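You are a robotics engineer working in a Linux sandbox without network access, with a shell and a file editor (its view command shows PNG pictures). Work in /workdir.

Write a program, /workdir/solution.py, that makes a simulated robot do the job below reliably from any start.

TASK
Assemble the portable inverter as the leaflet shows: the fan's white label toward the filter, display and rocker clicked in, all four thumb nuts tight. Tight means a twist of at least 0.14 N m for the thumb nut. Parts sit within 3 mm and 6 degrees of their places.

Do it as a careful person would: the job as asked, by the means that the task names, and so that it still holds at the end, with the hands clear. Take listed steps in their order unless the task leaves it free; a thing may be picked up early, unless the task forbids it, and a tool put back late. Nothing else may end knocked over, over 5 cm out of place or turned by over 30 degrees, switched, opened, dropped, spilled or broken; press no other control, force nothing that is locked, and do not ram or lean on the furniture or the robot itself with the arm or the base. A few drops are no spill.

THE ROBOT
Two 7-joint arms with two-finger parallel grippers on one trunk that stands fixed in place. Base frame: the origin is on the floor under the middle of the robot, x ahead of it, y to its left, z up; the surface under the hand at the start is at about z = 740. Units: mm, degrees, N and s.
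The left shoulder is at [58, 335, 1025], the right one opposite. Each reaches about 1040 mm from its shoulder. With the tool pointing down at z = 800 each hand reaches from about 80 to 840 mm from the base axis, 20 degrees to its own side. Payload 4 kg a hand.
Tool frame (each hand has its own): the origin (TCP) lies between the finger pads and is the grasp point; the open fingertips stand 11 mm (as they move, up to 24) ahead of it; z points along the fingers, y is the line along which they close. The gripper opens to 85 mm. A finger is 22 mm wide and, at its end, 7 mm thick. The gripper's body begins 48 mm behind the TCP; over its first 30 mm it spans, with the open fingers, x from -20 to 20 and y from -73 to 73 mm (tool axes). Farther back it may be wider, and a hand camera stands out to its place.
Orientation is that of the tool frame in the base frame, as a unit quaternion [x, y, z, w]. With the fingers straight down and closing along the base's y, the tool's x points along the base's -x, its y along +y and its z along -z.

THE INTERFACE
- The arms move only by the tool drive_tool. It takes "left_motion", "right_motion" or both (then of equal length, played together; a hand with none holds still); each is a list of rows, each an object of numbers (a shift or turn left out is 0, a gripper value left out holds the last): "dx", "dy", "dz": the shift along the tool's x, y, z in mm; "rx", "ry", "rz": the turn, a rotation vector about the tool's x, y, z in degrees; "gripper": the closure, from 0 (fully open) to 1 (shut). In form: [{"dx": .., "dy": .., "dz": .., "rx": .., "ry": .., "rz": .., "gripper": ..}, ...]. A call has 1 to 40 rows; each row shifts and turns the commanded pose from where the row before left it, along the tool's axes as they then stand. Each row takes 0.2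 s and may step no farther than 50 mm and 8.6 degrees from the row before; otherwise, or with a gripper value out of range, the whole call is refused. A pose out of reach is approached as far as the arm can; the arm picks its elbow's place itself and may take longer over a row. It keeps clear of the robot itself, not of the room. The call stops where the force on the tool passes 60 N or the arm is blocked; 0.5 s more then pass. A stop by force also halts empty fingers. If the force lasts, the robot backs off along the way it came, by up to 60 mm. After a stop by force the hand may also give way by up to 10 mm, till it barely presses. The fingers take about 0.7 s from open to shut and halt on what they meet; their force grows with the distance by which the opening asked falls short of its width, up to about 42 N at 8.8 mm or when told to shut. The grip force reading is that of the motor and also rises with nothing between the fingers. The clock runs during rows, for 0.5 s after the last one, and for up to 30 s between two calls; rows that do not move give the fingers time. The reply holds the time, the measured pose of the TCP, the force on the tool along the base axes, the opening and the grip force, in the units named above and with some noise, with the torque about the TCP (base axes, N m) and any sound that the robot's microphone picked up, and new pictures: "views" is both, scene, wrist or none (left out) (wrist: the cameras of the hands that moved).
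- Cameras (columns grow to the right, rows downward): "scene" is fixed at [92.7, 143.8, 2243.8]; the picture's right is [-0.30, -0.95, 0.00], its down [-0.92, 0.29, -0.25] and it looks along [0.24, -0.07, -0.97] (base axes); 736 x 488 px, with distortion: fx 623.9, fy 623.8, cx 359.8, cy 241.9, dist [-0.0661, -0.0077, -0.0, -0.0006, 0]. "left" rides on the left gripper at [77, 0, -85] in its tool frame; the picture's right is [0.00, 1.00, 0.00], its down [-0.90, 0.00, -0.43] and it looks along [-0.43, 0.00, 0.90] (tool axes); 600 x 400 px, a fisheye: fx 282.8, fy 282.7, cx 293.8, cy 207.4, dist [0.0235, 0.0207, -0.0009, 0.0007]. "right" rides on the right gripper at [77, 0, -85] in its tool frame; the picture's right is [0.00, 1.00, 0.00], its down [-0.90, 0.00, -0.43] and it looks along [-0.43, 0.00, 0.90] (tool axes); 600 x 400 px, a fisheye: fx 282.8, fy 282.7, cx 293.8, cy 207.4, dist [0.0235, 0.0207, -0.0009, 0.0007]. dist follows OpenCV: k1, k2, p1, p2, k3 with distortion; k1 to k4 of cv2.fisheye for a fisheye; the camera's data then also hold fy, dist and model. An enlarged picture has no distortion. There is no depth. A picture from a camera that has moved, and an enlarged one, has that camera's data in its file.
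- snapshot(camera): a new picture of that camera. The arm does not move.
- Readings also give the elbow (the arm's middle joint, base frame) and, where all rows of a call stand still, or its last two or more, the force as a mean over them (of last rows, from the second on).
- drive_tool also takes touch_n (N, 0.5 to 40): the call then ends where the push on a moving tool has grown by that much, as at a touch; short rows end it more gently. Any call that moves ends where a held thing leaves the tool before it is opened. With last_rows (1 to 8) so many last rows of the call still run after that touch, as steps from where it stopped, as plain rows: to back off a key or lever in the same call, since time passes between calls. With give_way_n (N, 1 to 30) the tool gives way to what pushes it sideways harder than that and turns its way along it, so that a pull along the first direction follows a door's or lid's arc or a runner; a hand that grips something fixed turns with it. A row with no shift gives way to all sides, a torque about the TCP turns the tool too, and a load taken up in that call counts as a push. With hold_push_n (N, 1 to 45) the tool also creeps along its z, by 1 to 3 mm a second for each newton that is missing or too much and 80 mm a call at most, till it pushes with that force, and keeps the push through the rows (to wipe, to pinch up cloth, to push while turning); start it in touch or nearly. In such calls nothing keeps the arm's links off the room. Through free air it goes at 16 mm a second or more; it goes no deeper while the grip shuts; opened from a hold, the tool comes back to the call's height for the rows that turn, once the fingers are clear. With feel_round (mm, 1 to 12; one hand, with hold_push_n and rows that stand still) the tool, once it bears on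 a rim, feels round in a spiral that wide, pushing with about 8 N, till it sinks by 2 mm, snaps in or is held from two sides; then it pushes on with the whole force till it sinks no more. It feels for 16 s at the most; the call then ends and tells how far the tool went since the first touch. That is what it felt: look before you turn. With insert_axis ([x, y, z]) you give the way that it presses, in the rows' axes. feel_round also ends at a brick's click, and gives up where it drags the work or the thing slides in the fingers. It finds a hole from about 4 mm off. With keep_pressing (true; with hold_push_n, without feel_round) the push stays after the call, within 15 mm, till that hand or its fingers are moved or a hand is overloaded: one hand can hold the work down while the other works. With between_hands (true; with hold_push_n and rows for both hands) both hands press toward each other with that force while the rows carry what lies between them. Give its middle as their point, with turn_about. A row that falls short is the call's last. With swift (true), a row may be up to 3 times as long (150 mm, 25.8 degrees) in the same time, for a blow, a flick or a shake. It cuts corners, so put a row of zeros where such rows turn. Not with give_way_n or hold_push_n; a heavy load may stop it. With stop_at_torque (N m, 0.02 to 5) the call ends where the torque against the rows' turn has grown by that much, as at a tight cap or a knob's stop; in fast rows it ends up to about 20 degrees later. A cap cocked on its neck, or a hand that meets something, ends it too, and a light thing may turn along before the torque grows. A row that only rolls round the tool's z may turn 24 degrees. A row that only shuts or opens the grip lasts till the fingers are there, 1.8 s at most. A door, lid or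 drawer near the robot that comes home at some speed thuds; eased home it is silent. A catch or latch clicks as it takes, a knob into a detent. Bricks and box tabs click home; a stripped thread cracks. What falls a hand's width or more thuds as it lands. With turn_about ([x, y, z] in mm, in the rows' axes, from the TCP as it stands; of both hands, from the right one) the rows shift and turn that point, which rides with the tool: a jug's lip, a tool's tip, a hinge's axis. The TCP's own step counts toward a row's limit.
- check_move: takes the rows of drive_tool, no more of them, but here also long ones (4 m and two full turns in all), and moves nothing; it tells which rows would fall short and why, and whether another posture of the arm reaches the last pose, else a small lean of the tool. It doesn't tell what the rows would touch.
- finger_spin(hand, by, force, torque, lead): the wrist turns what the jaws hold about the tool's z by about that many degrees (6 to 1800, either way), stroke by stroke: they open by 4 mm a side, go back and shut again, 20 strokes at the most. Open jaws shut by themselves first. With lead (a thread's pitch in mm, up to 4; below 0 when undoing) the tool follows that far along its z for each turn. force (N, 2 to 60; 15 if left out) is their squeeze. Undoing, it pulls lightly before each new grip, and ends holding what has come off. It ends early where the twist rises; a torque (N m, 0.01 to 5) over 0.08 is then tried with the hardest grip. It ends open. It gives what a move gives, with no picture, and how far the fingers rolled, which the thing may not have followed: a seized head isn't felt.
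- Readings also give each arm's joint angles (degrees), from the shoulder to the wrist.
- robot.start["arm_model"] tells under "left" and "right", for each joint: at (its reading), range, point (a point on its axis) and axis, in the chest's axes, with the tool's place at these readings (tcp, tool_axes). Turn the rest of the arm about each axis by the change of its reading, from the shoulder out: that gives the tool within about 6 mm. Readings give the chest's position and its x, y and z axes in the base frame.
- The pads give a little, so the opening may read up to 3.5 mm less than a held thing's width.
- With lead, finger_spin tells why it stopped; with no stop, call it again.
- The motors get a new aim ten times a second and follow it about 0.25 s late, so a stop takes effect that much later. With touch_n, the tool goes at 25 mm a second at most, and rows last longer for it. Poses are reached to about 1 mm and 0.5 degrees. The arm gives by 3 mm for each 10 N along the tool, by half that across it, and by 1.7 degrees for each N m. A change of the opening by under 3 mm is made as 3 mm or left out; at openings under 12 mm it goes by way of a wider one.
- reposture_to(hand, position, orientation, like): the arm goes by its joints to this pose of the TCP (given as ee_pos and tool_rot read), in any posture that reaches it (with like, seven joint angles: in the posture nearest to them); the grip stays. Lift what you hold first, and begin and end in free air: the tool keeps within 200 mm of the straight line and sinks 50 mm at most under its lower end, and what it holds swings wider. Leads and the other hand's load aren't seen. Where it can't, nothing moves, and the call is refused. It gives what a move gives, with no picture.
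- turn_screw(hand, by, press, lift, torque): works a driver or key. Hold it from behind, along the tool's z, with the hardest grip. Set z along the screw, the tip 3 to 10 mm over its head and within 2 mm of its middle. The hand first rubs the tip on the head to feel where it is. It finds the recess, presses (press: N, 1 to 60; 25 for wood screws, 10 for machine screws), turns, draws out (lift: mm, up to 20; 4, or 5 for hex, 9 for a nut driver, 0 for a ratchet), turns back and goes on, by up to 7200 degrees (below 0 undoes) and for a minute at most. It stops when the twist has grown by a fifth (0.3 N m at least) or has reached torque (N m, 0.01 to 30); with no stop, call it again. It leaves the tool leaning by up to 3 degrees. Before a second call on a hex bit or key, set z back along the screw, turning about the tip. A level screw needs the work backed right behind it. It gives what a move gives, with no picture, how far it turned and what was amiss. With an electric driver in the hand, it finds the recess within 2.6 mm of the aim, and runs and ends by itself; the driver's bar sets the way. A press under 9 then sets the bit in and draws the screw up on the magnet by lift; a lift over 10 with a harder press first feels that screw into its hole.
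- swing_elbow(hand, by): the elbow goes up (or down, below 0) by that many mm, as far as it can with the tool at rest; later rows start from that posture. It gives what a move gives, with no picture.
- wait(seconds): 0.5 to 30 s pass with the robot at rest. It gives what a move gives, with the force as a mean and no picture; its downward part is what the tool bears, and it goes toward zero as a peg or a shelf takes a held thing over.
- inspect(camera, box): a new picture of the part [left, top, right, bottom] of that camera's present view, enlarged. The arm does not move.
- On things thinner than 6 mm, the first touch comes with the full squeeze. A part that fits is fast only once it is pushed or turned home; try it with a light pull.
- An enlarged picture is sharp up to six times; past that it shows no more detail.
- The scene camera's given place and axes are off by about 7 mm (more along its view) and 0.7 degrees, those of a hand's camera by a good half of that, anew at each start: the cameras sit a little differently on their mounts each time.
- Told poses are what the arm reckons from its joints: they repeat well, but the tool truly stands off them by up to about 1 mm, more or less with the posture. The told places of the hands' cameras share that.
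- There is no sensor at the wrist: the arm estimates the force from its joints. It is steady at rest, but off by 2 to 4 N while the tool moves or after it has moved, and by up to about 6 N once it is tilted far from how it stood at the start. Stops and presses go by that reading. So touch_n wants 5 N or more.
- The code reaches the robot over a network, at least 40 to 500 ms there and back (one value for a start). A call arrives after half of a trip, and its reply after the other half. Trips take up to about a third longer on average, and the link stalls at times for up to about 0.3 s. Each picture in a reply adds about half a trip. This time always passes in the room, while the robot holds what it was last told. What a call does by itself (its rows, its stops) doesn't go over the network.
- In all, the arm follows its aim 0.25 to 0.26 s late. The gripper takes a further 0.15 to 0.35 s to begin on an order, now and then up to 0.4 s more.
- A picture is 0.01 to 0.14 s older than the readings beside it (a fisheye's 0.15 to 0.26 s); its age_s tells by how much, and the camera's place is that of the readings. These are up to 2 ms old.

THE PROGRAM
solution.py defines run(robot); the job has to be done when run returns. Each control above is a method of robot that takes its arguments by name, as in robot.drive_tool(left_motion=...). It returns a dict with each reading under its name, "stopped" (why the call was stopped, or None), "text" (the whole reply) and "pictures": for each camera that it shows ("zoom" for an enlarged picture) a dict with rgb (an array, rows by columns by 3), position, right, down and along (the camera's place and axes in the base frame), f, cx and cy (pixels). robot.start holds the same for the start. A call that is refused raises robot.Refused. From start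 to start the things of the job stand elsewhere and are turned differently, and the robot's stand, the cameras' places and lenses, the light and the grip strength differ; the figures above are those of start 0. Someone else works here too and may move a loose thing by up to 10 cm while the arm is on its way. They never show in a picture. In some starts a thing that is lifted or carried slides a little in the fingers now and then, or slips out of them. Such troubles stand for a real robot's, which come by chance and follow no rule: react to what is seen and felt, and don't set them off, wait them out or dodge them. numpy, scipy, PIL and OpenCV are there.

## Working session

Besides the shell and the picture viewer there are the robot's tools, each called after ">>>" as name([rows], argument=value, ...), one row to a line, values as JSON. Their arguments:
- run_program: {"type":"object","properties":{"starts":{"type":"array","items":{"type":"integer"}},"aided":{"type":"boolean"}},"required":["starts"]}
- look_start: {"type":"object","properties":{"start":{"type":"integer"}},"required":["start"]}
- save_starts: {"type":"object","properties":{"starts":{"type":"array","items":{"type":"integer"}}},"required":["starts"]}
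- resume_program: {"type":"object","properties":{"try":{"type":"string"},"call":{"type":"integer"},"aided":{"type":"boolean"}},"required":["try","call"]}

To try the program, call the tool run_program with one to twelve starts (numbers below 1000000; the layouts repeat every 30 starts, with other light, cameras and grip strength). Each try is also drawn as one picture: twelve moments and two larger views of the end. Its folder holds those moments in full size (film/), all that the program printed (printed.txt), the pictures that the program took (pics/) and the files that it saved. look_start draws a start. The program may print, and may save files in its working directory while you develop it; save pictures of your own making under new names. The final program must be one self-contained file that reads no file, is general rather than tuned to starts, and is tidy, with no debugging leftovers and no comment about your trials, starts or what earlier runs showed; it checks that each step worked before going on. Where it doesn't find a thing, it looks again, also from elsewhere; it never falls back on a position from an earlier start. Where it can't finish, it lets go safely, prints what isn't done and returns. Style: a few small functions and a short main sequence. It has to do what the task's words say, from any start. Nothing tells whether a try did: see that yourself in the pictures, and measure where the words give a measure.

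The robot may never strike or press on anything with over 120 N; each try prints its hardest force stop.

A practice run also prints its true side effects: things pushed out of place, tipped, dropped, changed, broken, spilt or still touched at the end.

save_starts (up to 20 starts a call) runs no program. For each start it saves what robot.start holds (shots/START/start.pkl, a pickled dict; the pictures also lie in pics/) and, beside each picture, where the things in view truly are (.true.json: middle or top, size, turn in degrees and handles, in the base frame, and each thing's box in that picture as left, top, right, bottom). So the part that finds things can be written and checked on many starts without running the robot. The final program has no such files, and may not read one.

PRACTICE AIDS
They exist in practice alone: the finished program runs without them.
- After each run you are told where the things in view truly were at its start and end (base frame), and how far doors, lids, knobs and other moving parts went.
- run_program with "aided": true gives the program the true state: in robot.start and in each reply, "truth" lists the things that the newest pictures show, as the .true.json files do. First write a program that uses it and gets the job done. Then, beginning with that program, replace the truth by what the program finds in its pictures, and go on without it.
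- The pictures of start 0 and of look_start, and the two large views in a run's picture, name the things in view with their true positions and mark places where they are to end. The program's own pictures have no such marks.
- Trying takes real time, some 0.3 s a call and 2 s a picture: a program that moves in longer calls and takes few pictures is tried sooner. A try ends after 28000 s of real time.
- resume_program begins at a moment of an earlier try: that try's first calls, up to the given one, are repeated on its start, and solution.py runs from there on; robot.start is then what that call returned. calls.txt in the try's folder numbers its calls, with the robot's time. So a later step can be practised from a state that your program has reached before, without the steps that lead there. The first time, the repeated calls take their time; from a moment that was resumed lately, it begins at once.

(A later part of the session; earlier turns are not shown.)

```bash
cd /workdir && cat src/e_* src/f_*
```

```text
# ---------------------------------------------------------------- the arms

UPPER_ARM, FOREARM, WRIST_TO_TCP = 421.0, 314.5, 309.5
DOWN = turn(y=180)
GIVE = 0.3  # mm that an arm yields for each newton
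LOST = "left the tool"
WIDE_BOX = [124, 0, 464, 340]
PAD_BOXES = [[115, 225, 255, 365], [335, 225, 475, 365]]


def rows_between(start, end, step):
    distance, angle = apart(start, end)
    count = max(1, math.ceil(distance / step), math.ceil(angle / min(6, step)))
    spin = rotation_of(inverse(start) @ end) / count
    shifts = [(end - start)[:3, 3] @ (start @ turn(*spin * i))[:3, :3] / count for i in range(count)]
    return [dict(zip(("dx", "dy", "dz", "rx", "ry", "rz"), map(float, (*part, *spin)))) for part in shifts]


class Arm:
    def __init__(self, robot, side, sign, clicks):
        self.robot, self.side, self.clicks = robot, side, clicks
        self.sign, self.signs = sign, np.array([-sign, 1, sign, 1, sign, 1, sign])
        self.shoulder = np.array([60.0, 330 * sign, 1025])
        self.load = self.grip = self.hold = None  # the thing in the hand, and its pose there
        self.read(robot.start)
        self.aim = self.parking = self.pose
        self.lens = robot.start["pictures"][side]
        self.mount = inverse(self.pose) @ camera_pose(self.lens)
        self.mount_error, self.table_tint = np.eye(4), None

    def read(self, reply):
        self.pose = shift(*reply[f"{self.side}_ee_pos"])
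        self.pose[:3, :3] = Rotation.from_quat(reply[f"{self.side}_tool_rot"]).as_matrix()
        self.opening = min(85.0, max(0.0, reply[f"{self.side}_opening"]))
        self.joints = np.array(reply[f"{self.side}_joint angles"])
        if self.load:
            self.load.pose = self.pose @ self.hold

    def call(self, control, **arguments):
        reply = getattr(self.robot, control)(**arguments)
        self.read(reply)
        self.clicks += [sound for sound in ("snap", "click") if sound in str(reply.get("heard"))]
        if reply["stopped"] or control in ("reposture_to", "finger_spin"):
            self.aim = self.pose
        if self.load and (LOST in (reply["stopped"] or "") or self.opening < 0.5):
            thing, self.load = self.load, None
            thing.lose()
            raise Trouble(f"the {thing.name} slipped from the fingers")
        return reply

    def posture(self, pose):
        """Joint angles for a pose with the elbow straight over the arm's line, or None."""
        reach = apply(pose, (0, 0, -WRIST_TO_TCP)) - self.shoulder
        length = math.hypot(*reach)
        if not 300 < length < 729 or reach[0] < 130:
            return None
        swing = heading(reach)
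        lift = arccos(reach[2] / length) - arccos((UPPER_ARM ** 2 + length ** 2 - FOREARM ** 2) / (2 * UPPER_ARM * length))
        elbow = arccos((length ** 2 - UPPER_ARM ** 2 - FOREARM ** 2) / (2 * UPPER_ARM * FOREARM))
        hand = turn(y=-lift - elbow) @ turn(z=-swing) @ pose
        for way in SIDES:
            twist, bend = heading(way * hand[:, 2]), way * arccos(hand[2, 2])
            roll = -heading(way * hand[2])
            if abs(twist) < 135 and abs(bend) < 112 and abs(roll) < 168:
                return self.signs * (swing, lift, 0, elbow, twist, bend, roll)
        return None

    def pose_at(self, joints):
        pose = shift(*self.shoulder)
        lengths = 0, 0, UPPER_ARM, FOREARM, 0, 0, WRIST_TO_TCP
        for axis, angle, length in zip("zyzyzyz", self.signs * joints, lengths):
            pose = pose @ turn(**{axis: angle}) @ shift(z=length)
        return pose @ turn(z=180)

    def strain(self, *poses):
        """A cost that grows near the joints' limits; inf if the wrist would have to flip between the poses."""
        postures = [self.posture(pose) for pose in poses]
        if any(joints is None for joints in postures) or np.ptp(postures, 0).max() > 70:
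            return math.inf
        _, _, _, elbow, twist, bend, roll = np.abs(postures).T
        excesses = [35 - elbow, elbow - 115, (twist - 70) / 3, 25 - bend, bend - 100, (roll - 140) / 2]
        return np.maximum(0, excesses).sum(0).max() / 6

    def bodies(self, pose=None):
        """The hand and its load as (pose, shape) pairs."""
        pose = self.pose if pose is None else pose
        return [(pose, hand_shape(round(self.opening)))] + ([(pose @ self.hold, self.load.shape)] if self.load else [])

    def drive(self, rows, **options):
        return self.call("drive_tool", **{f"{self.side}_motion": rows}, **options)

    def feel_to(self, pose, step=3.0, touch=8.0):
        """Goes straight to a pose; tells why it stopped short, if it did."""
        rows = rows_between(self.aim, pose, step)
        for first in range(0, len(rows), 40):
            stopped = self.drive(rows[first:first + 40], **({"touch_n": touch} if touch else {}))["stopped"]
            if stopped:
                return stopped
        self.aim = pose
        return None

    def move_to(self, pose, step=25.0):
        """Goes straight to a pose in free air, making up for what a push before took from the way."""
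        for _ in range(3):
            stopped = self.feel_to(pose, step, touch=None)
            if stopped and LOST not in stopped:
                raise Trouble(f"the {self.side} arm was {stopped}")
            if apart(self.pose, pose)[0] < 3:
                return
            self.aim = self.pose
        raise Trouble(f"the {self.side} arm falls short")

    def push_down(self, force, **options):
        reply = self.drive([{}] * 8, hold_push_n=force, insert_axis=(-self.aim[2, :3]).tolist(), **options)
        self.aim = self.pose if reply["stopped"] else shift(z=-GIVE * force) @ self.pose

    def swing_to(self, pose, halvings=2):
        """Goes to a pose by the joints, in two halves where the robot finds no way."""
        joints, orientation = self.posture(pose), Rotation.from_matrix(pose[:3, :3]).as_quat()
        if joints is None:
            raise Trouble(f"the {self.side} arm falls short")
        try:
            stopped = self.call("reposture_to", hand=self.side, position=pose[:3, 3].tolist(),
                                orientation=orientation.tolist(), like=joints.tolist())["stopped"]
        except self.robot.Refused:
            if not halvings:
                raise
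            self.swing_to(self.pose_at((self.joints + joints) / 2 * (1, 1, 0, 1, 1, 1, 1)), halvings - 1)
            self.swing_to(pose, halvings - 1)
            return
        if stopped:
            raise Trouble(f"the {self.side} arm was stopped: {stopped}")
        self.aim = pose

    def open_to(self, opening):
        if abs(min(opening, 85) - self.opening) > 1.5:
            self.drive([{"gripper": float(np.clip(1 - opening / 85, 0, 1))}])

    def inspect(self, box, with_fingers=False):
        self.call("wait", seconds=0.5)
        picture = self.robot.inspect(camera=self.side, box=box)["pictures"]["zoom"]
        view = View(picture, camera_pose(picture) @ self.mount_error, self.table_tint)
        if not with_fingers:
            view.block(self.pose, finger_shape(round(self.opening)))
        return view

    def view(self, point, radius):
        """An enlarged picture of what lies round a point."""
        local = apply(inverse(self.pose @ self.mount @ self.mount_error), point)
        angle = math.atan2(math.hypot(*local[:2]), local[2])
        centre = (self.lens["cx"], self.lens["cy"]) + self.lens["f"] * angle * unit(local[:2])
        half = int(np.clip(self.lens["f"] * math.atan(radius / math.hypot(*local)), 45, 170))
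        column, row = np.clip(centre, half, np.subtract((600, 400), half)).astype(int).tolist()
        view = self.inspect([column - half, row - half, column + half, row + half])
        view.shade = 0.5 * (math.hypot(*local) < 200)
        return view

    def camera_at(self, place, yaw, slant):
        """The pose that puts the camera at a place, looking that far off straight down."""
        pitch = arccos(self.mount[2, 2]) - slant
        return shift(*place) @ turn(z=yaw) @ DOWN @ turn(y=pitch) @ shift(*-self.mount[:3, 3])


# ---------------------------------------------------------------- the bench

CRUISE_Z = TABLE_Z + 140  # hands and loads travel above this
SEEN, LIKELY, SURE, PLAIN = 0.3, 0.42, 0.5, 0.6  # levels of support
SURVEY_OFFSETS = (0, 0), (30, -40), (-50, -25)
SURVEY_PLACES = {"right": [(400, -330), (520, -240), (400, -60)], "left": [(400, 430), (520, 260), (400, 110)]}
PLATE_SLOTS = [shift(55.1 * a, 0, 7) @ way for a in SIDES for way in HALF_TURN]
STAND_SLOTS = {"filter": [shift(z=7)], "outlet": PLATE_SLOTS, "louvre": PLATE_SLOTS}


@dataclass(eq=False)
class Thing:
    name: str
    shape: Shape
    pose: np.ndarray = None
    last: np.ndarray = None  # its pose before it was lost
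    doubted: bool = False

    @property
    def centre(self):
        return apply(self.pose, self.shape.middle)

    def lose(self):
        self.pose, self.last, self.doubted = None, self.pose, False


class Bench:
    """The arms, and what is known of the things on the table and of the room round it."""

    def __init__(self, robot):
        self.clicks = []  # heard lately
        self.arms = [Arm(robot, "right", -1, self.clicks), Arm(robot, "left", 1, self.clicks)]
        shapes = [("chassis", chassis_shape()), ("cover", cover_shape()), ("board", board_shape()),
                  ("stand", stand_shape()), ("filter", filter_shape()), ("outlet", outlet_shape()),
                  ("louvre", louvre_shape()), *[("rail", rail_shape())] * 2, ("fan", fan_shape()),
                  ("display", module_shape(22.85, 20, (18.07, 11.06), 19.2, "dull", "mint")),
                  ("rocker", module_shape(12.25, 9.3, (7.6, 11.95), 21.7, "shade", "red")),
                  *[("nut", nut_shape())] * 4]
        self.things = [Thing(name, shape) for name, shape in shapes]
        self.chassis, self.first_place = self.things[0], None
        self.table, self.room = Shape(), []
        self.table.solid((0, 1300), span(900), (0, TABLE_Z))
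        self.open_table, self.wall_y = np.zeros(GRID.shape[:2], bool), None
        self.missed = []  # poses of the tool at which a grip failed
        self.offsets = itertools.cycle(SURVEY_OFFSETS)

    def named(self, name):
        return [thing for thing in self.things if thing.name == name]

    def missing(self):
        return [thing for thing in self.things if thing.pose is None]

    def other(self, arm):
        return self.arms[arm is self.arms[0]]

    def holder(self, thing):
        return next((arm for arm in self.arms if arm.load is thing), None)

    def pairs(self, *without):
        return [(thing.pose, thing.shape) for thing in self.things if thing.pose is not None and thing not in without]

    def build_in(self, thing, place):
        """Makes a part one with the chassis; the cover's lines take over from those it hides."""
        self.things.remove(thing)
        self.chassis.shape = self.chassis.shape.joined(thing.shape, place)
        if thing.name == "cover":
            self.chassis.shape.marks = thing.shape.marks + np.pad(place[:3, 3], (0, 7))

    # ---- moving about

    def drawn_in(self, arm, pose, inward=0.0):
        """The pose drawn toward the arm's home, as far as asked or needed to reach it."""
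        homeward = np.subtract((430, 230 * arm.sign), pose[:2, 3])
        poses = (shift(*homeward * share) @ pose for share in np.arange(inward, 1.01, 0.03))
        return next((drawn for drawn in poses if arm.posture(drawn) is not None), pose)

    def raised(self, arm, pose, inward=0.0):
        """The pose lifted to cruising height."""
        lowest = min(apply(body, shape.corners)[:, 2].min() for body, shape in arm.bodies(pose))
        return self.drawn_in(arm, shift(z=max(0.0, CRUISE_Z - lowest)) @ pose, inward)

    def rise(self, arm, inward=0.0):
        pose = self.raised(arm, arm.aim, inward)
        if apart(pose, arm.aim)[0] > 3:
            arm.move_to(pose)

    def swing_gap(self, arm, start, end):
        """The least clearance on the way between two poses."""
        first, last = arm.posture(start), arm.posture(end)
        if last is None:
            return -math.inf
        obstacles = self.pairs(arm.load) + self.room + self.other(arm).bodies()
        return min(gap(*body, obstacles, 20) for joints in np.linspace(arm.joints if first is None else first, last, 16)
                   for body in arm.bodies(arm.pose_at(joints)))

    def travel(self, arm, pose):
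        """Takes the hand to cruising height over a pose, by the most direct way that is clear."""
        ways = []
        for inwards in sorted(itertools.product((0, 0.25, 0.6, 1), repeat=2), key=sum):
            start, end = self.raised(arm, arm.aim, inwards[0]), self.raised(arm, pose, inwards[1])
            ways.append((self.swing_gap(arm, start, end), inwards[0], end))
            if ways[-1][0] > 15:
                break
        clearance, inward, end = max(ways, key=lambda way: way[0])
        if clearance < 0:
            raise Trouble(f"the {arm.side} arm has no clear way")
        self.rise(arm)
        self.rise(arm, inward)
        if max(apart(end, arm.aim)) > 1:
            arm.swing_to(end)
        if apart(end, self.raised(arm, pose))[0] > 3:
            arm.move_to(self.raised(arm, pose))

    def park(self, arm):
        if apart(arm.aim, arm.parking)[0] > 3:
            self.travel(arm, arm.parking)
        if not arm.load:
            arm.open_to(85)

    def choose_parking(self, arm):
        """A place at the arm's own side, from where its camera watches the chassis."""
        x, y, z = self.chassis.centre
        place = max(x - 230, 330), max(y + 390 * arm.sign, self.wall_y + 140), z + 330
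        sight = self.chassis.centre - place
        arm.parking = arm.camera_at(place, heading(sight), arccos(-unit(sight)[2]))

    def overlook(self, arm, point, yaws=range(0, 360, 20)):
        """Takes the hand to where its camera looks down on a point."""
        def effort(pose):
            joints = arm.posture(pose)
            if joints is None or gap(pose, hand_shape(85), self.room) < 10:
                return math.inf
            return np.abs(joints - arm.joints).max() + 2 * arccos(-pose[2, 2])

        poses = [arm.camera_at(point + (turn(z=yaw) @ turn(y=-slant))[:3, 2] * 300, yaw, slant)
                 for yaw in yaws for slant in (25, 40)]
        self.travel(arm, min(poses, key=effort))

    # ---- looking

    def sweep_poses(self, arm, offset):
        askew = math.copysign(26, arm.joints[6] * arm.sign)  # the wrist can't point the camera at the shoulder
        ahead = 0 if self.chassis.pose is None else np.clip(self.chassis.centre[0] - 570, 0, 90)
        places = np.add(SURVEY_PLACES[arm.side], (offset[0] + ahead, offset[1] * arm.sign))
        return [arm.camera_at((*place, 1190), heading(place - arm.shoulder[:2]) + askew, 20) for place in places]

    def sweep(self, arm, offset):
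        """Wide views of the arm's half of the table."""
        views = []
        for pose in self.sweep_poses(arm, offset):
            self.travel(arm, pose)
            views.append(arm.inspect(WIDE_BOX))
            if arm.load:
                views[-1].block(*arm.bodies()[1])
        if arm.table_tint is None:
            arm.table_tint = table_tint(views)
        for view in views:
            view.table_tint = arm.table_tint
        return views

    def close_views(self, arm, point, radius):
        """Two views of a point from different sides."""
        views = []
        for turned in (0, 70):
            yaw = heading(-arm.pose[:, 0])
            self.overlook(arm, point, [yaw + a * (turned + more) for a in SIDES for more in (0, 20, 40, 60)])
            views.append(arm.view(point, radius))
        return views

    def calibrate(self, arm, views):
        """Finds the camera's true place on the hand, and corrects the views for it."""
        chassis = self.chassis
        guess = self.search(chassis, Survey(views), LIKELY).pose if chassis.pose is None else chassis.pose
        if guess is None:
            raise Trouble("the chassis is not in sight")
        close, chassis.pose = self.close_views(arm, apply(guess, chassis.shape.middle), 160), None
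        pads = [arm.inspect(box, with_fingers=True) for box in PAD_BOXES]
        arm.mount_error, chassis.pose = mount_error(pads, arm.pose, close, chassis.shape, guess), guess
        for view in views:
            view.pose = view.pose @ arm.mount_error

    def spans(self, thing, pose, mm):
        """How far to look for a thing; one that stands or lies square stays so."""
        degrees = min(15, 40 * mm / thing.shape.radius)
        square = pose[2, 2] if thing.shape.rocks else np.abs(pose[2, :3]).max()
        return flat(mm, degrees) if square > 1 - 1e-9 else free(mm, 2 * degrees)

    def check(self, thing, views, pose, mm):
        if thing.shape.round and self.chassis.pose is not None:  # so that some grips lie level, and along the chassis
            level = self.chassis.pose[:3, 0] if abs(pose[2, 2]) > 0.9 else np.cross(pose[:3, 2], (0, 0, 1))
            pose = pose @ turn(z=heading(level @ pose[:3, :3]))
        return recognise(views, thing.shape, pose, self.spans(thing, pose, mm), self.pairs(thing))

    def search(self, thing, survey, least, ways=None):
        """Looks for a thing in the stand, then lying on the table in so many of its ways."""
        taken, shape = footprint(self.pairs(thing)), thing.shape
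        barred = ~ndimage.grey_closing(np.pad(self.map_table(survey), 30), 51)[30:-30, 30:-30] & (shape.radius < 90)
        stand, best = self.named("stand")[0], Fit(None, least)
        slots = [stand.pose @ slot for slot in STAND_SLOTS.get(thing.name, []) if stand.pose is not None]
        for guesses in [slots, *(survey.guesses(shape, rest, taken, barred) for rest in shape.rests[:ways])]:
            for guess in guesses:
                found = self.check(thing, survey.views, guess, 2 if guesses is slots else max(8, shape.radius / 5))
                best = max(best, found)
                if best.support > PLAIN:
                    break
            if best.support > SURE:
                break
        return best

    def map_table(self, survey):
        """Adds to the cells known as table those seen bare and those under things."""
        lying = self.pairs(*(arm.load for arm in self.arms))
        self.open_table |= ndimage.binary_opening(survey.bare > 0.5, iterations=3) | footprint(lying, 12)
        return self.open_table

    def map_room(self, survey):
        """Takes all beyond the open table for the leaning leaflet, and its right edge for a wall."""
        table, ys, wall, beyond = self.map_table(survey), GRID[0, :, 1], Shape(), Shape()
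        edge = np.where(table, GRID[..., 0], 0).max(0) * (table.sum(0) > 30)
        self.wall_y, leaning = ys[np.flatnonzero(edge)[0]], shift(z=TABLE_Z) @ turn(y=28)
        wall.solid((0, 1300), (-900, self.wall_y + 5), (0, 2000))
        for i in range(0, len(ys), 10):
            x, y, z = apply(inverse(leaning), (edge[i:i + 10].min() - 3, ys[i], TABLE_Z))
            beyond.solid((x, x + 1300), (y, y + 10 * CELL), (z, z + 310))
        self.room = [(np.eye(4), wall), (leaning, beyond)]

    def search_fallen(self, thing, views, guesses):
        """Looks in close views for a thing that lies anyhow, also on others."""
        shape, others = thing.shape, self.pairs()
        fits = [self.check(thing, views, guess, 12) for guess in guesses]
        oddities = Oddities(views, shape, others, self.open_table)
        for spot in oddities.spots(1):
            fits.append(self.check(thing, views, shape.lying(shape.rests[0], *spot[:2]), 6))
            askew = (self.check(thing, views, guess, 6) for guess in oddities.poses(spot))
            fits += [Fit(found.pose, found.support - 0.08) for found in askew]
        resting = (found for found in fits if -8 < gap(found.pose, shape, [*others, (np.eye(4), self.table)]) < 4)
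        return max(resting, default=Fit(None, 0.0))

    def hunt(self, thing, views):
        """Takes a closer look wherever the views hint at a missing thing, and where it was; returns its pose or None."""
        guesses = [pose for pose in (self.search(thing, Survey(views), SEEN).pose, thing.last) if pose is not None]
        spots, best = [apply(guess, thing.shape.middle) for guess in guesses], Fit(None, LIKELY)
        spots[1:1] = Oddities(views, thing.shape, self.pairs(), self.open_table).spots(2)
        for i, spot in enumerate(spots):
            if best.support > SURE or any(math.dist(spot[:2], earlier[:2]) < 50 for earlier in spots[:i]):
                continue
            arm = self.arms[int(spot[1] > 0)]
            with contextlib.suppress(Trouble):
                close = self.close_views(arm, np.minimum(spot, (np.inf, np.inf, TABLE_Z + 60)), thing.shape.radius + 60)
                views += close
                best = max(best, self.search(thing, Survey(views), LIKELY))
                if best.support < PLAIN:
                    best = max(best, self.search_fallen(thing, close, guesses))
            self.park(arm)
        return best.pose

    def identify(self, views):
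        """Finds the plain cases first, then the rest with a closer look."""
        survey = Survey(views)
        for thing in self.things:
            if thing.pose is None and thing.last is None:
                thing.pose = self.search(thing, survey, SURE, ways=1).pose
            elif thing.pose is not None and not self.holder(thing):
                found = self.check(thing, views, thing.pose, 12)
                if found.support > SURE and not thing.doubted:
                    thing.pose = found.pose
                else:
                    thing.lose()
        self.map_room(survey)
        for thing in self.missing():
            thing.pose = self.hunt(thing, views)
        self.map_room(survey)

    def survey(self):
        """Finds all things anew; for those that are missing it looks again from elsewhere."""
        views = []
        for arm in self.arms:
            arm.parking = self.sweep_poses(arm, (0, 0))[0]
            self.park(arm)
        for offset in itertools.islice(self.offsets, 2):
            for arm in reversed(self.arms):
                swept = self.sweep(arm, offset)
                if not arm.mount_error[:3, 3].any():
                    self.calibrate(arm, swept)
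                self.park(arm)
                views += swept
            self.identify(views)
            if not self.missing():
                break
        if self.chassis.pose is None:
            raise Trouble("the chassis is not in sight")
        if self.first_place is None:
            self.first_place = self.chassis.pose
        for arm in self.arms:
            self.choose_parking(arm)

    def refit(self, thing, views, *spans, pivot=None):
        """Measures a thing that should be about where it was, within the first spans that do."""
        shape, others, best = thing.shape, self.pairs(thing), Fit(None, LIKELY)
        for some in spans:
            for guess in (thing.pose, *(thing.pose @ twin for twin in shape.twins)):
                found = fit(views, shape, guess, some, others, pivot)
                support = found.support * likeness(views, shape, found.pose, others) ** 0.5
                best = max(best, Fit(found.pose, support - 0.1 * (guess is not thing.pose)))
            if best.support > PLAIN:
                break
        if best.pose is None:
            raise Trouble(f"the {thing.name} is not where it should be")
        thing.pose = best.pose
```

```bash
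cd /workdir && cat src/c_* src/d_*
```

```text
# ---------------------------------------------------------------- fitting shapes to pictures

def camera_pose(picture):
    pose = np.eye(4)
    pose[:3] = np.stack([picture[key] for key in ("right", "down", "along", "position")], 1)
    return pose


def sample(image, pixels, outside=0):
    flat = np.asarray(pixels, np.float32).reshape(-1, 2)
    padded = np.pad(flat, ((0, 1024 - len(flat) % 1024), (0, 0))).reshape(-1, 1024, 2)
    values = cv2.remap(image, padded, None, cv2.INTER_LINEAR, borderValue=outside)
    return values.reshape(-1, *image.shape[2:])[:len(flat)].reshape(pixels.shape[:-1] + image.shape[2:])


class View:
    """An enlarged picture, with its camera's pose and the tints that the table has in it."""

    def __init__(self, picture, pose, table_tint=None):
        self.focal, self.centre = picture["f"], np.array([picture["cx"], picture["cy"]])
        self.pose, self.table_tint = pose, table_tint
        self.shade = 0.0  # by how much the hand's shadow may darken what it shows
        self.image = cv2.GaussianBlur(np.asarray(picture["rgb"], np.float32), (0, 0), 0.7)
        slopes = np.linalg.norm(self.image[::4, 2:] - self.image[::4, :-2], axis=2) / 2
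        self.grain = max(1.5, 2.2 * float(np.percentile(slopes, 40)))
        self.open = np.pad(np.ones_like(self.image[4:-4, 4:-4, 0]), 4)

    def block(self, pose, shape):
        """Marks what the shape hides as out of sight."""
        for corners in apply(pose, shape.corners).reshape(-1, 8, 3):
            if ((corners - self.eye) @ self.pose[:3, 2]).min() > 1:
                cv2.fillConvexPoly(self.open, cv2.convexHull(self.project(corners).astype(np.int32)), 0)

    @property
    def eye(self):
        return self.pose[:3, 3]

    def tints(self):
        """Brightness, red against blue, and green against both, as logarithms."""
        mix = np.float32([[1 / 3, 1 / 3, 1 / 3], [1, 0, -1], [-0.5, 1, -0.5]])
        return np.log(cv2.GaussianBlur(self.image, (0, 0), 0.8) + 6) @ mix.T

    def distances(self):
        """For eight directions, quarter pixels to the nearest edge that runs that way."""
        dx, dy = cv2.Sobel(self.image, -1, 1, 0), cv2.Sobel(self.image, -1, 0, 1)
        edges = cv2.Canny(dx.astype(np.int16), dy.astype(np.int16), 7 * self.grain, 12 * self.grain, L2gradient=True) > 0
        doubled = np.angle(np.sum((dy[edges] - 1j * dx[edges]) ** 2, axis=1))
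        maps = np.ones((8, *edges.shape), np.uint8)
        for sector, blank in enumerate(maps):
            blank[edges] = np.cos(doubled - sector * np.pi / 4) < 0.77
            blank[:] = np.minimum(4 * cv2.distanceTransform(blank, cv2.DIST_L2, 3), 255)
        return maps

    def project(self, points):
        local = (points - self.eye) @ self.pose[:3, :3]
        return self.centre + self.focal * local[..., :2] / np.maximum(local[..., 2:], 1)

    def sees(self, points, others=()):
        seen = sample(self.open, self.project(points)) > 0.99
        for pose, shape in others:
            seen[seen] = ~hidden(points[seen], self.eye, pose, shape, 0.5)
        return seen


def marks_from(view, shape, pose):
    """Places and directions of the shape's marks, round outlines as this view has them."""
    points, ways = apply(pose, shape.marks[:, :3]), shape.marks[:, 3:6] @ pose[:3, :3].T
    return points + shape.marks[:, 9:] * unit(np.cross(ways, points - view.eye)), ways


def visible_marks(view, shape, pose, others=()):
    points, ways = marks_from(view, shape, pose)
    sights, normals = unit(points - view.eye), shape.marks[:, 6:9] @ pose[:3, :3].T
    end_on = np.abs((sights * ways).sum(1)) > 0.97
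    edge_on = np.abs((sights * normals).sum(1)) < 0.25 * normals.any(1)
    seen = view.sees(points, others) & ~end_on & ~edge_on
    seen[seen] = ~hidden(points[seen], view.eye, pose, shape, -0.05)
    return seen


def scan_across(view, points, ways, reach):
    """Slope of the picture across each mark, and pixels across it per mm that it moves."""
    pixels = view.project(points)
    along = unit(view.project(points + 0.1 * ways) - pixels)
    across = along[:, ::-1] * [-1, 1]
    grid = pixels[:, None] + np.arange(-reach - 1, reach + 2)[:, None] * across[:, None]
    limit = np.array(view.image.shape[1::-1]) - 1
    colours = sum(sample(view.image, np.clip(grid + k * along[:, None], 0, limit)) for k in (-3, -1, 1, 3)) / 4
    slopes = np.linalg.norm(colours[:, 2:] - colours[:, :-2], axis=2) / (2 * view.grain)
    gains = np.stack([((view.project(points + 0.1 * axis) - pixels) * across).sum(1) / 0.1 for axis in np.eye(3)], 1)
    return slopes, gains


def scan(views, shape, pose, pivot, reach, others):
    """Slopes across all marks in sight, and how the six freedoms of the pivot move the marks."""
    slopes, gains = [], []
    for view in views:
        points, ways = marks_from(view, shape, pose)
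        seen = visible_marks(view, shape, pose, others)
        slope, gain = scan_across(view, points[seen], ways[seen], reach)
        gain, levers = gain @ pivot[:3, :3], apply(inverse(pivot), points[seen])
        slopes.append(slope)
        gains.append(np.hstack([gain, np.radians(np.cross(levers, gain))]))
    return np.vstack(slopes), np.vstack(gains)


def nearest_edges(slopes, spread):
    """For each mark, the offset in pixels of the likeliest edge and how clear that edge is."""
    left, middle, right = slopes[:, :-2], slopes[:, 1:-1], slopes[:, 2:]
    clear = np.where((middle >= left) & (middle > right), middle ** 2 / (1 + middle ** 2), 0)
    offsets = np.arange(middle.shape[1]) - middle.shape[1] // 2 + np.clip(
        (right - left) / (2 * np.maximum(2 * middle - left - right, 1e-6)), -0.5, 0.5)
    best = (clear * middle ** 0.25 * np.exp(-0.5 * (offsets / spread) ** 2)).argmax(1)
    rows = np.arange(len(best))
    return offsets[rows, best], clear[rows, best]


def moved(pose, pivot, step):
    return pivot @ shift(*step[:3]) @ turn(*step[3:]) @ inverse(pivot) @ pose


def middle_of(shape, pose):
    return shift(*apply(pose, shape.middle))


@dataclass
class Fit:
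    pose: np.ndarray
    support: float  # share of the marks in sight that lie on an edge of the picture

    def __gt__(self, other):
        return self.support > other.support


def refine(views, shape, pose, spans, others, pivot, step):
    """Draws the shape from that step onto the nearest edges, and weakly back to the pose."""
    loose = np.flatnonzero(spans)
    pull = np.diag((3 / np.take(spans, loose)) ** 2)
    for spread in (4, 3, 2, 1.5, 1, 1):
        slopes, gains = scan(views, shape, moved(pose, pivot, step), pivot @ shift(*step[:3]), int(2 * spread) + 2, others)
        if len(slopes) < 12:
            return Fit(pose, 0.0)
        offsets, clear = nearest_edges(slopes, spread)
        gains, change = gains[:, loose], np.zeros(len(loose))
        for _ in range(4):
            weighted = gains.T * clear ** 2 / (1 + ((offsets - gains @ change) / (0.7 * spread)) ** 2) ** 2
            change = np.linalg.solve(weighted @ gains + pull + 0.3 * np.eye(len(loose)), weighted @ offsets - pull @ step[loose])
        step = step + change @ np.eye(6)[loose]
    hits = clear * np.exp(-0.5 * ((offsets - gains @ change) / 1.2) ** 2)
    return Fit(moved(pose, pivot, step), float(hits.sum() / (len(hits) + 5)))


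def edge_distances(view, points, ways):
    """For marks at many poses, the pixels to the nearest edge that runs their way."""
    pixels = view.project(points)
    along = view.project(points + ways) - pixels
    sector = np.rint(np.arctan2(along[..., 1], along[..., 0]) * (8 / np.pi)).astype(int) % 8
    column, row = np.clip(pixels + 0.5, 0, np.array(view.open.shape[::-1]) - 1).astype(int).transpose(2, 0, 1)
    return view.distances[sector, row, column] / np.float32(4)


def snap(views, shape, pose, spans, others, pivot):
    """The step within the spans that puts most marks on edges."""
    random, sights = np.random.default_rng(0), []
    for view in views:
        chosen = random.permutation(np.flatnonzero(visible_marks(view, shape, pose, others)))[:180 // len(views)]
        points, ways = marks_from(view, shape, pose)
        sights.append((view, apply(inverse(pivot), points[chosen]), ways[chosen] @ pivot[:3, :3]))
    reach = max(view.focal / math.dist(view.eye, pivot[:3, 3]) for view in views) * (
        max(spans[:3]) + math.radians(max(spans[3:])) * shape.radius / 2)
    slides = np.hstack([pose[:3, :3].T @ pivot[:3, :3], np.zeros((3, 3))]) * spans  # long edges leave these ways loose
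    steps = random.uniform(-1, 1, (2500, 6)) * spans
    steps[0] = 0
    for blur in np.geomspace(max(reach / 7, 2), 1.2, 7):
        turns = Rotation.from_rotvec(-steps[:, 3:], degrees=True).as_matrix() @ pivot[:3, :3].T
        distances = np.hstack([edge_distances(view, points @ turns + apply(pivot, steps[:, None, :3]), ways @ turns)
                               for view, points, ways in sights])
        best = steps[np.argsort(-np.sum(1 / (1 + distances / blur), axis=1), kind="stable")[:30]]
        nudged = np.repeat(best, 20, 0) + random.normal(size=(600, 6)) * spans * 0.7 * blur / reach
        slid = best[random.integers(5, size=150)] + random.uniform(-1, 1, (150, 1)) * np.tile(slides, (50, 1))
        steps = np.clip(np.vstack([best, nudged, slid]), -np.array(spans), spans)
    return steps[0]


def fit(views, shape, pose, spans, others=(), pivot=None):
    """Finds the shape within spans of shifts along and turns about a pivot's axes, or its middle's."""
    task = views, shape, pose, spans, others, middle_of(shape, pose) if pivot is None else pivot
    near, far = refine(*task, np.zeros(6)), refine(*task, snap(*task))
    found = far if far.support > near.support + 0.015 else near
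    spin = heading(found.pose[:3, 0] @ pose[:3, :3]) * shape.round
    return Fit(found.pose @ turn(z=-spin), found.support)


def flat(mm, degrees):
    return mm, mm, 0, 0, 0, degrees


def free(mm, degrees):
    return mm, mm, mm, degrees, degrees, degrees


def mount_error(pad_views, tool, views, shape, guess):
    """How a hand's camera is off its told place, judged by the pads and by a thing on the table."""
    def freed(some_views, some_shape, pose):
        return refine(some_views, some_shape, pose, free(99, 99), (), middle_of(some_shape, pose), np.zeros(6))

    def pose_of(values):
        return shift(*values[:3]) @ turn(*values[3:6])

    def miss(view, error, marks, true_pose, seen_pose):
        told_pose = view.pose @ inverse(view.pose @ error) @ true_pose
        return (view.project(apply(told_pose, marks)) - view.project(apply(seen_pose, marks))).ravel() / view.focal

    def misses(values):
        error, pose = pose_of(values), guess @ shift(*values[6:8]) @ turn(z=values[8])
        return np.hstack([miss(pad_views[0], error, pads.marks[:, :3], tool, seen_pads.pose) / 2,
                          *(miss(view, error, shape.marks[::8, :3], pose, found.pose) for view, found in zip(views, seen))])

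    pads, pads_pose = pad_shape(), tool
    for mm in (13, 6, 3):
        pads_pose = fit(pad_views, pads, pads_pose, (mm, mm, 13, 0, 0, 1.5)).pose
    seen_pads = freed(pad_views, pads, pads_pose)
    seen = [freed([view], shape, fit([view], shape, guess, (20, 20, 10, 0, 0, 3)).pose) for view in views]
    result = optimize.least_squares(misses, np.zeros(9))
    mount_error.info=[round(f.support,2) for f in [seen_pads,*seen]],np.round(result.fun.std()*1000,2)  #DEV
    if min(found.support for found in [seen_pads, *seen]) < 0.25 or result.fun.std() > 0.002:
        raise Trouble("the camera's place is not clear")
    return pose_of(result.x)


# ---------------------------------------------------------------- finding things

ANY = (-9, 9)
NEUTRAL = ((-0.5, -0.12), (-0.12, 0.01))
COLOURS = {  # ranges of the three tints, less those of the table
    "table": ((-0.75, 0.45), (-0.09, 0.13), (-0.045, 0.045)),
    "pale": ((-0.55, 9), (-0.5, -0.1), (-0.12, 0.0)),
    "grey": ((-0.55, 0.3), (-0.5, -0.22), (-0.12, 0.0)),
    "dull": ((-9, 0.15), *NEUTRAL),
    "mesh": ((-9, 0.6), *NEUTRAL),
    "dark": ((-9, -0.35), (-0.55, -0.05), (-0.14, 0.04)),
    "shade": ((-9, -0.15), ANY, ANY),
    "black": ((-9, -0.7), ANY, ANY),
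    "label": ((-0.6, 9), ANY, ANY),
    "blue": (ANY, (-9, -0.6), ANY),
    "mint": ((-0.4, 9), (-0.36, -0.12), (-0.015, 0.16)),
    "green": (ANY, (-0.9, 0.0), (0.04, 9)),
    "yellow": (ANY, (0.25, 9), (0.08, 9)),
    "red": (ANY, (0.0, 9), (-9, -0.16)),
}
CELL = 3.0
GRID = np.stack(np.meshgrid(np.arange(200, 1000, CELL), np.arange(-720, 780, CELL), indexing="ij"), -1)


def looks(view, colour, pixels):
    """From 0 to 1, how well these pixels match a colour."""
    tints = sample(view.tints, pixels) - view.table_tint
    low, high = np.float32(COLOURS[colour]).T
    low[0] -= view.shade
    inside = np.clip(0.5 + np.minimum(tints - low, high - tints) / np.float32([0.25, 0.06, 0.03]), 0, 1)
    return inside[..., 0] * inside[..., 1] * inside[..., 2]


def table_tint(views):
    """The tints of the bare table, the commonest warm colour in the views."""
    tints = np.vstack([view.tints[::5, ::5].reshape(-1, 3) for view in views])
    tints = tints[(tints[:, 0] > 4) & (np.abs(tints[:, 1] - 0.25) < 0.45) & (np.abs(tints[:, 2]) < 0.15)]
    warm = tints[:, 1] > np.percentile(tints[:, 1], 85) - 0.07
    return np.median(tints[warm], axis=0)


def first_hits(shape, pose, starts, ends):
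    """For rays that meet the shape: which rays, where, and on what colour."""
    shares = entries(apply(inverse(pose), starts), apply(inverse(pose), ends), shape.boxes)
    hit = np.isfinite(shares.min(1))
    points = (starts + (ends - starts) * np.where(hit, shares.min(1), 0)[:, None])[hit]
    return hit, points, np.array(shape.colours)[shares.argmin(1)[hit]]


def likeness(views, shape, pose, others=()):
    """From 0 to 1, how well the views show the shape's colours at this pose."""
    steps = np.linspace(-shape.radius, shape.radius, 36)
    fan_out = np.stack(np.meshgrid(steps, steps), -1).reshape(-1, 2)
    matches = {}
    for view in views:
        ends = apply(pose, shape.middle) + fan_out @ view.pose[:3, :2].T
        _, points, colours = first_hits(shape, pose, view.eye, ends)
        seen = view.sees(points, others)
        for colour in set(colours[seen]) - {""}:
            matches.setdefault(colour, []).extend(looks(view, colour, view.project(points[seen & (colours == colour)])))
    weights = [min(len(values), 15) * len(values) ** 0.25 for values in matches.values()]
    logs = [math.log(0.05 + 0.95 * np.mean(values)) for values in matches.values()]
    return math.exp(np.average(logs, weights=weights)) if matches else 0.0


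def top_pattern(shape, rest):
    """Weighted (point, colour) samples of a lying shape and the table round it, as seen from above."""
    steps, pitch = np.linspace(-shape.radius - 9, shape.radius + 9, 90, retstep=True)
    plane = np.stack(np.meshgrid(steps, steps, TABLE_Z), -1).reshape(-1, 3)
    hit, points, colours = first_hits(shape, shape.lying(rest), plane + (0, 0, 300), plane)
    outside = ndimage.distance_transform_edt(~hit.reshape(90, 90)).ravel() * pitch
    groups = {colour: points[colours == colour] for colour in sorted(set(colours) - {""})}
    shares = {colour: len(group) ** 0.3 for colour, group in groups.items()}
    groups["table"], shares["table"] = plane[(outside > 4) & (outside < 9)], 0.7 * sum(shares.values())
    pattern = []
    for colour, group in groups.items():
        chosen = np.random.default_rng(0).permutation(group)[:30]
        pattern += [(point, colour, shares[colour] / sum(shares.values()) / len(chosen)) for point in chosen]
    return pattern


class Survey:
    """Views of the table, laid out as maps of how much each cell looks like a colour at a height."""

    def __init__(self, views):
        self.views = views
        self.bare = self.layer("table", TABLE_Z)[0]

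    def layer(self, colour, z):
        """The best and the mean match over the views that show each cell."""
        points = np.dstack([GRID, np.full(GRID.shape[:2], z)])
        best, total, count = np.zeros((3, *GRID.shape[:2]), np.float32)
        for view in self.views:
            pixels = view.project(points)
            seen = sample(view.open, pixels)
            match = seen * looks(view, colour, pixels)
            best, total, count = np.maximum(best, match), total + match, count + seen
        return best, total / np.maximum(count, 1)

    def guesses(self, shape, rest, taken, barred, count=5):
        """The likeliest poses for the shape lying that way, outside the cells that are taken or barred."""
        border = int(shape.radius * 1.5 / CELL) + 6

        @functools.cache
        def layer(colour, z):
            match = self.bare if colour == "table" else sum(self.layer(colour, z)) / 2 * (1 - 0.7 * self.bare)
            return np.pad(np.where(taken, np.float32(0.6 * (colour == "table")), match * ~barred), border)

        pattern, (rows, columns) = top_pattern(shape, rest), self.bare.shape
        scores, yaws = np.zeros((2, rows, columns), np.float32)
        for yaw in np.linspace(0, 360, 4 * int(4 + shape.radius / 9), endpoint=False):
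            score, turned = np.zeros_like(scores), turn(z=yaw)
            for point, colour, weight in pattern:
                i, j = np.rint(apply(turned, point)[:2] / CELL).astype(int) + border
                score += np.float32(weight) * layer(colour, 8 * round(point[2] / 8))[i:i + rows, j:j + columns]
            yaws[score > scores] = yaw
            scores = np.maximum(scores, score)
        scores[ndimage.maximum_filter(barred, 5)] = 0
        for _ in range(count):
            peak = np.unravel_index(scores.argmax(), scores.shape)
            if scores[peak] > 0.5:
                yield shape.lying(rest, *GRID[peak], yaws[peak])
            scores[np.linalg.norm(GRID - GRID[peak], axis=2) < 20] = 0


def on_open_table(views, shape, pose, others):
    """From 0 to 1, how much of what is seen just round the shape is bare table."""
    centre, size, angle = cv2.minAreaRect(np.float32(apply(pose, shape.corners)[:, :2]))
    outline = np.insert(cv2.boxPoints((centre, np.add(size, 14).tolist(), angle)), 2, TABLE_Z, axis=1)
    points = np.linspace(outline, np.roll(outline, 1, 0), 10, endpoint=False).reshape(-1, 3)
    matches = [looks(view, "table", view.project(points[view.sees(points, [*others, (pose, shape)])])) for view in views]
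    return np.mean(np.hstack([*matches, np.ones(8)]))


def best_views(views, shape, pose, count=3):
    """The views that show most of the shape, the nearer ones first."""
    corners = apply(pose, shape.corners)
    merits = [view.sees(corners).mean() ** 2 / math.dist(view.eye, corners.mean(0)) for view in views]
    return [views[i] for i in np.argsort(merits)[::-1][:count] if merits[i] > 0] or views[:1]


def recognise(views, shape, pose, spans, others=()):
    """Fits the shape near a pose, either way round; the support also counts the colours on and round it."""
    views, fits = best_views(views, shape, pose), []
    about = [moved(pose, middle_of(shape, pose), (0, 0, 0, 0, 0, 180))] * (len(shape.symmetries) == 1)
    for guess in (pose, *([pose @ twin for twin in shape.twins] or about)):
        found = fit(views, shape, guess, spans, others)
        setting = min(1.0, 0.25 + on_open_table(views, shape, found.pose, others))
        fits.append(Fit(found.pose, found.support * likeness(views, shape, found.pose, others) * setting))
    return max(fits)


def footprint(pairs, grown=0):
    """The cells under these (pose, shape) pairs."""
    cells = np.zeros(GRID.shape[:2], np.uint8)
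    for pose, shape in pairs:
        corners = (apply(pose, shape.corners)[:, :2] - GRID[0, 0]) / CELL
        cv2.fillConvexPoly(cells, cv2.convexHull(np.rint(corners[:, ::-1]).astype(np.int32)), 1)
    return ndimage.maximum_filter(cells, 2 * round(grown / CELL) + 1) > 0


def oddness(view, shape, others, ground):
    """A quarter-size map, near 1 where the shape's colours show unexplained and near -1 where it can't be."""
    pixels = np.stack(np.meshgrid(*(np.arange(0, size, 4) for size in view.open.shape[::-1])), -1)
    rays = np.insert((pixels - view.centre) / view.focal, 2, 1, axis=2).reshape(-1, 3) @ view.pose[:3, :3].T
    ends = view.eye + rays * (TABLE_Z - view.eye[2]) / np.minimum(rays[:, 2:], -0.01)
    match = {colour: looks(view, colour, pixels).ravel() for colour in COLOURS} | {"": np.ones(len(ends))}
    known = 1 - sample(np.float32(ground), (ends[:, 1::-1] - GRID[0, 0, ::-1]) / CELL)
    for pose, other in others:
        hit, _, colours = first_hits(other, pose, view.eye, ends)
        for colour in set(colours):
            which = np.flatnonzero(hit)[colours == colour]
            known[which] = np.maximum(known[which], match[colour][which])
    alike = np.max([match[colour] for colour in set(shape.colours)], axis=0) * (1 - match["table"])
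    known, alike = ndimage.maximum_filter(known.reshape(pixels.shape[:2]), 3), alike.reshape(pixels.shape[:2])
    return np.float32(alike * (1 - known) - (1 - alike) * (1 - 0.7 * known)) * view.open[::4, ::4]


class Oddities:
    """What views show that may be a missing shape, however it has fallen."""

    def __init__(self, views, shape, others, table):
        ground = ndimage.binary_erosion(ndimage.binary_fill_holes(table), iterations=2)
        self.shape, self.maps = shape, [(view, oddness(view, shape, others, ground)) for view in views]

    def spots(self, count):
        """The likeliest places of its middle."""
        points = np.array([np.insert(GRID, 2, TABLE_Z + z, axis=2) for z in range(6, 120, 12)])
        total = sum(sample(odd, view.project(points) / 4) for view, odd in self.maps)
        seen = sum(sample(view.open, view.project(points)) for view, _ in self.maps)
        blur = np.median(np.ptp(self.shape.corners, 0)) / 5 / CELL
        scores = ndimage.gaussian_filter(np.maximum(total / (seen + 1), 0), (0, blur, blur))
        for _ in range(count):
            spot = points[np.unravel_index(scores.argmax(), scores.shape)]
            Oddities.score = scores.max()  #DEV
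            if scores.max() > 0.12:
                yield spot
            scores[:, np.linalg.norm(GRID - spot[:2], axis=2) < self.shape.radius + 30] = 0

    def poses(self, spot, count=20):
        """Different poses near a spot at which its outline covers most of what is odd."""
        random, hull = np.random.default_rng(0), spatial.ConvexHull(self.shape.corners - self.shape.middle)
        triangles = hull.points[hull.simplices]
        areas = np.cumsum(np.linalg.norm(np.cross(*np.diff(triangles, axis=1).transpose(1, 0, 2)), axis=1))
        chosen = np.searchsorted(areas / areas[-1], np.linspace(0, 1, 160))
        points = np.einsum("ij,ijk->ik", random.dirichlet((1, 1, 1), 160), triangles[chosen])

        def cover(middles, turns):
            back = turns.inv().as_matrix()
            placed, normals = points @ back + middles[:, None], hull.equations[chosen, :3] @ back
            return sum((sample(odd, view.project(placed) / 4) * np.maximum(normals @ unit(view.eye - spot), 0)).sum(1)
                       for view, odd in self.maps) - np.maximum(TABLE_Z - placed[..., 2], 0).sum(1)

        middles, turns = np.tile(spot, (3000, 1)), Rotation.random(3000, 0)
        best = np.argsort(-cover(middles, turns))[:150]
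        for size in np.geomspace(0.25, 0.03, 14):
            nudges = random.normal(size=(2, 150, 20, 3)) * size * (np.arange(20) > 0)[:, None]
            middles = np.repeat(middles[best], 20, 0) + nudges[0].reshape(-1, 3) * self.shape.radius / 2
            turns = Rotation.from_rotvec(nudges[1].reshape(-1, 3)) * turns[np.repeat(best, 20)]
            covers = cover(middles, turns)
            best = covers.reshape(150, 20).argmax(1) + 20 * np.arange(150)
        poses = []
        for i in best[np.argsort(-covers[best])]:
            pose = shift(*middles[i]) @ turn(*turns[i].as_rotvec(degrees=True)) @ shift(*-self.shape.middle)
            if all(apart(pose @ same, other)[1] > 20 for other in poses for same in self.shape.symmetries):
                poses.append(pose)
        return poses[:count]
```

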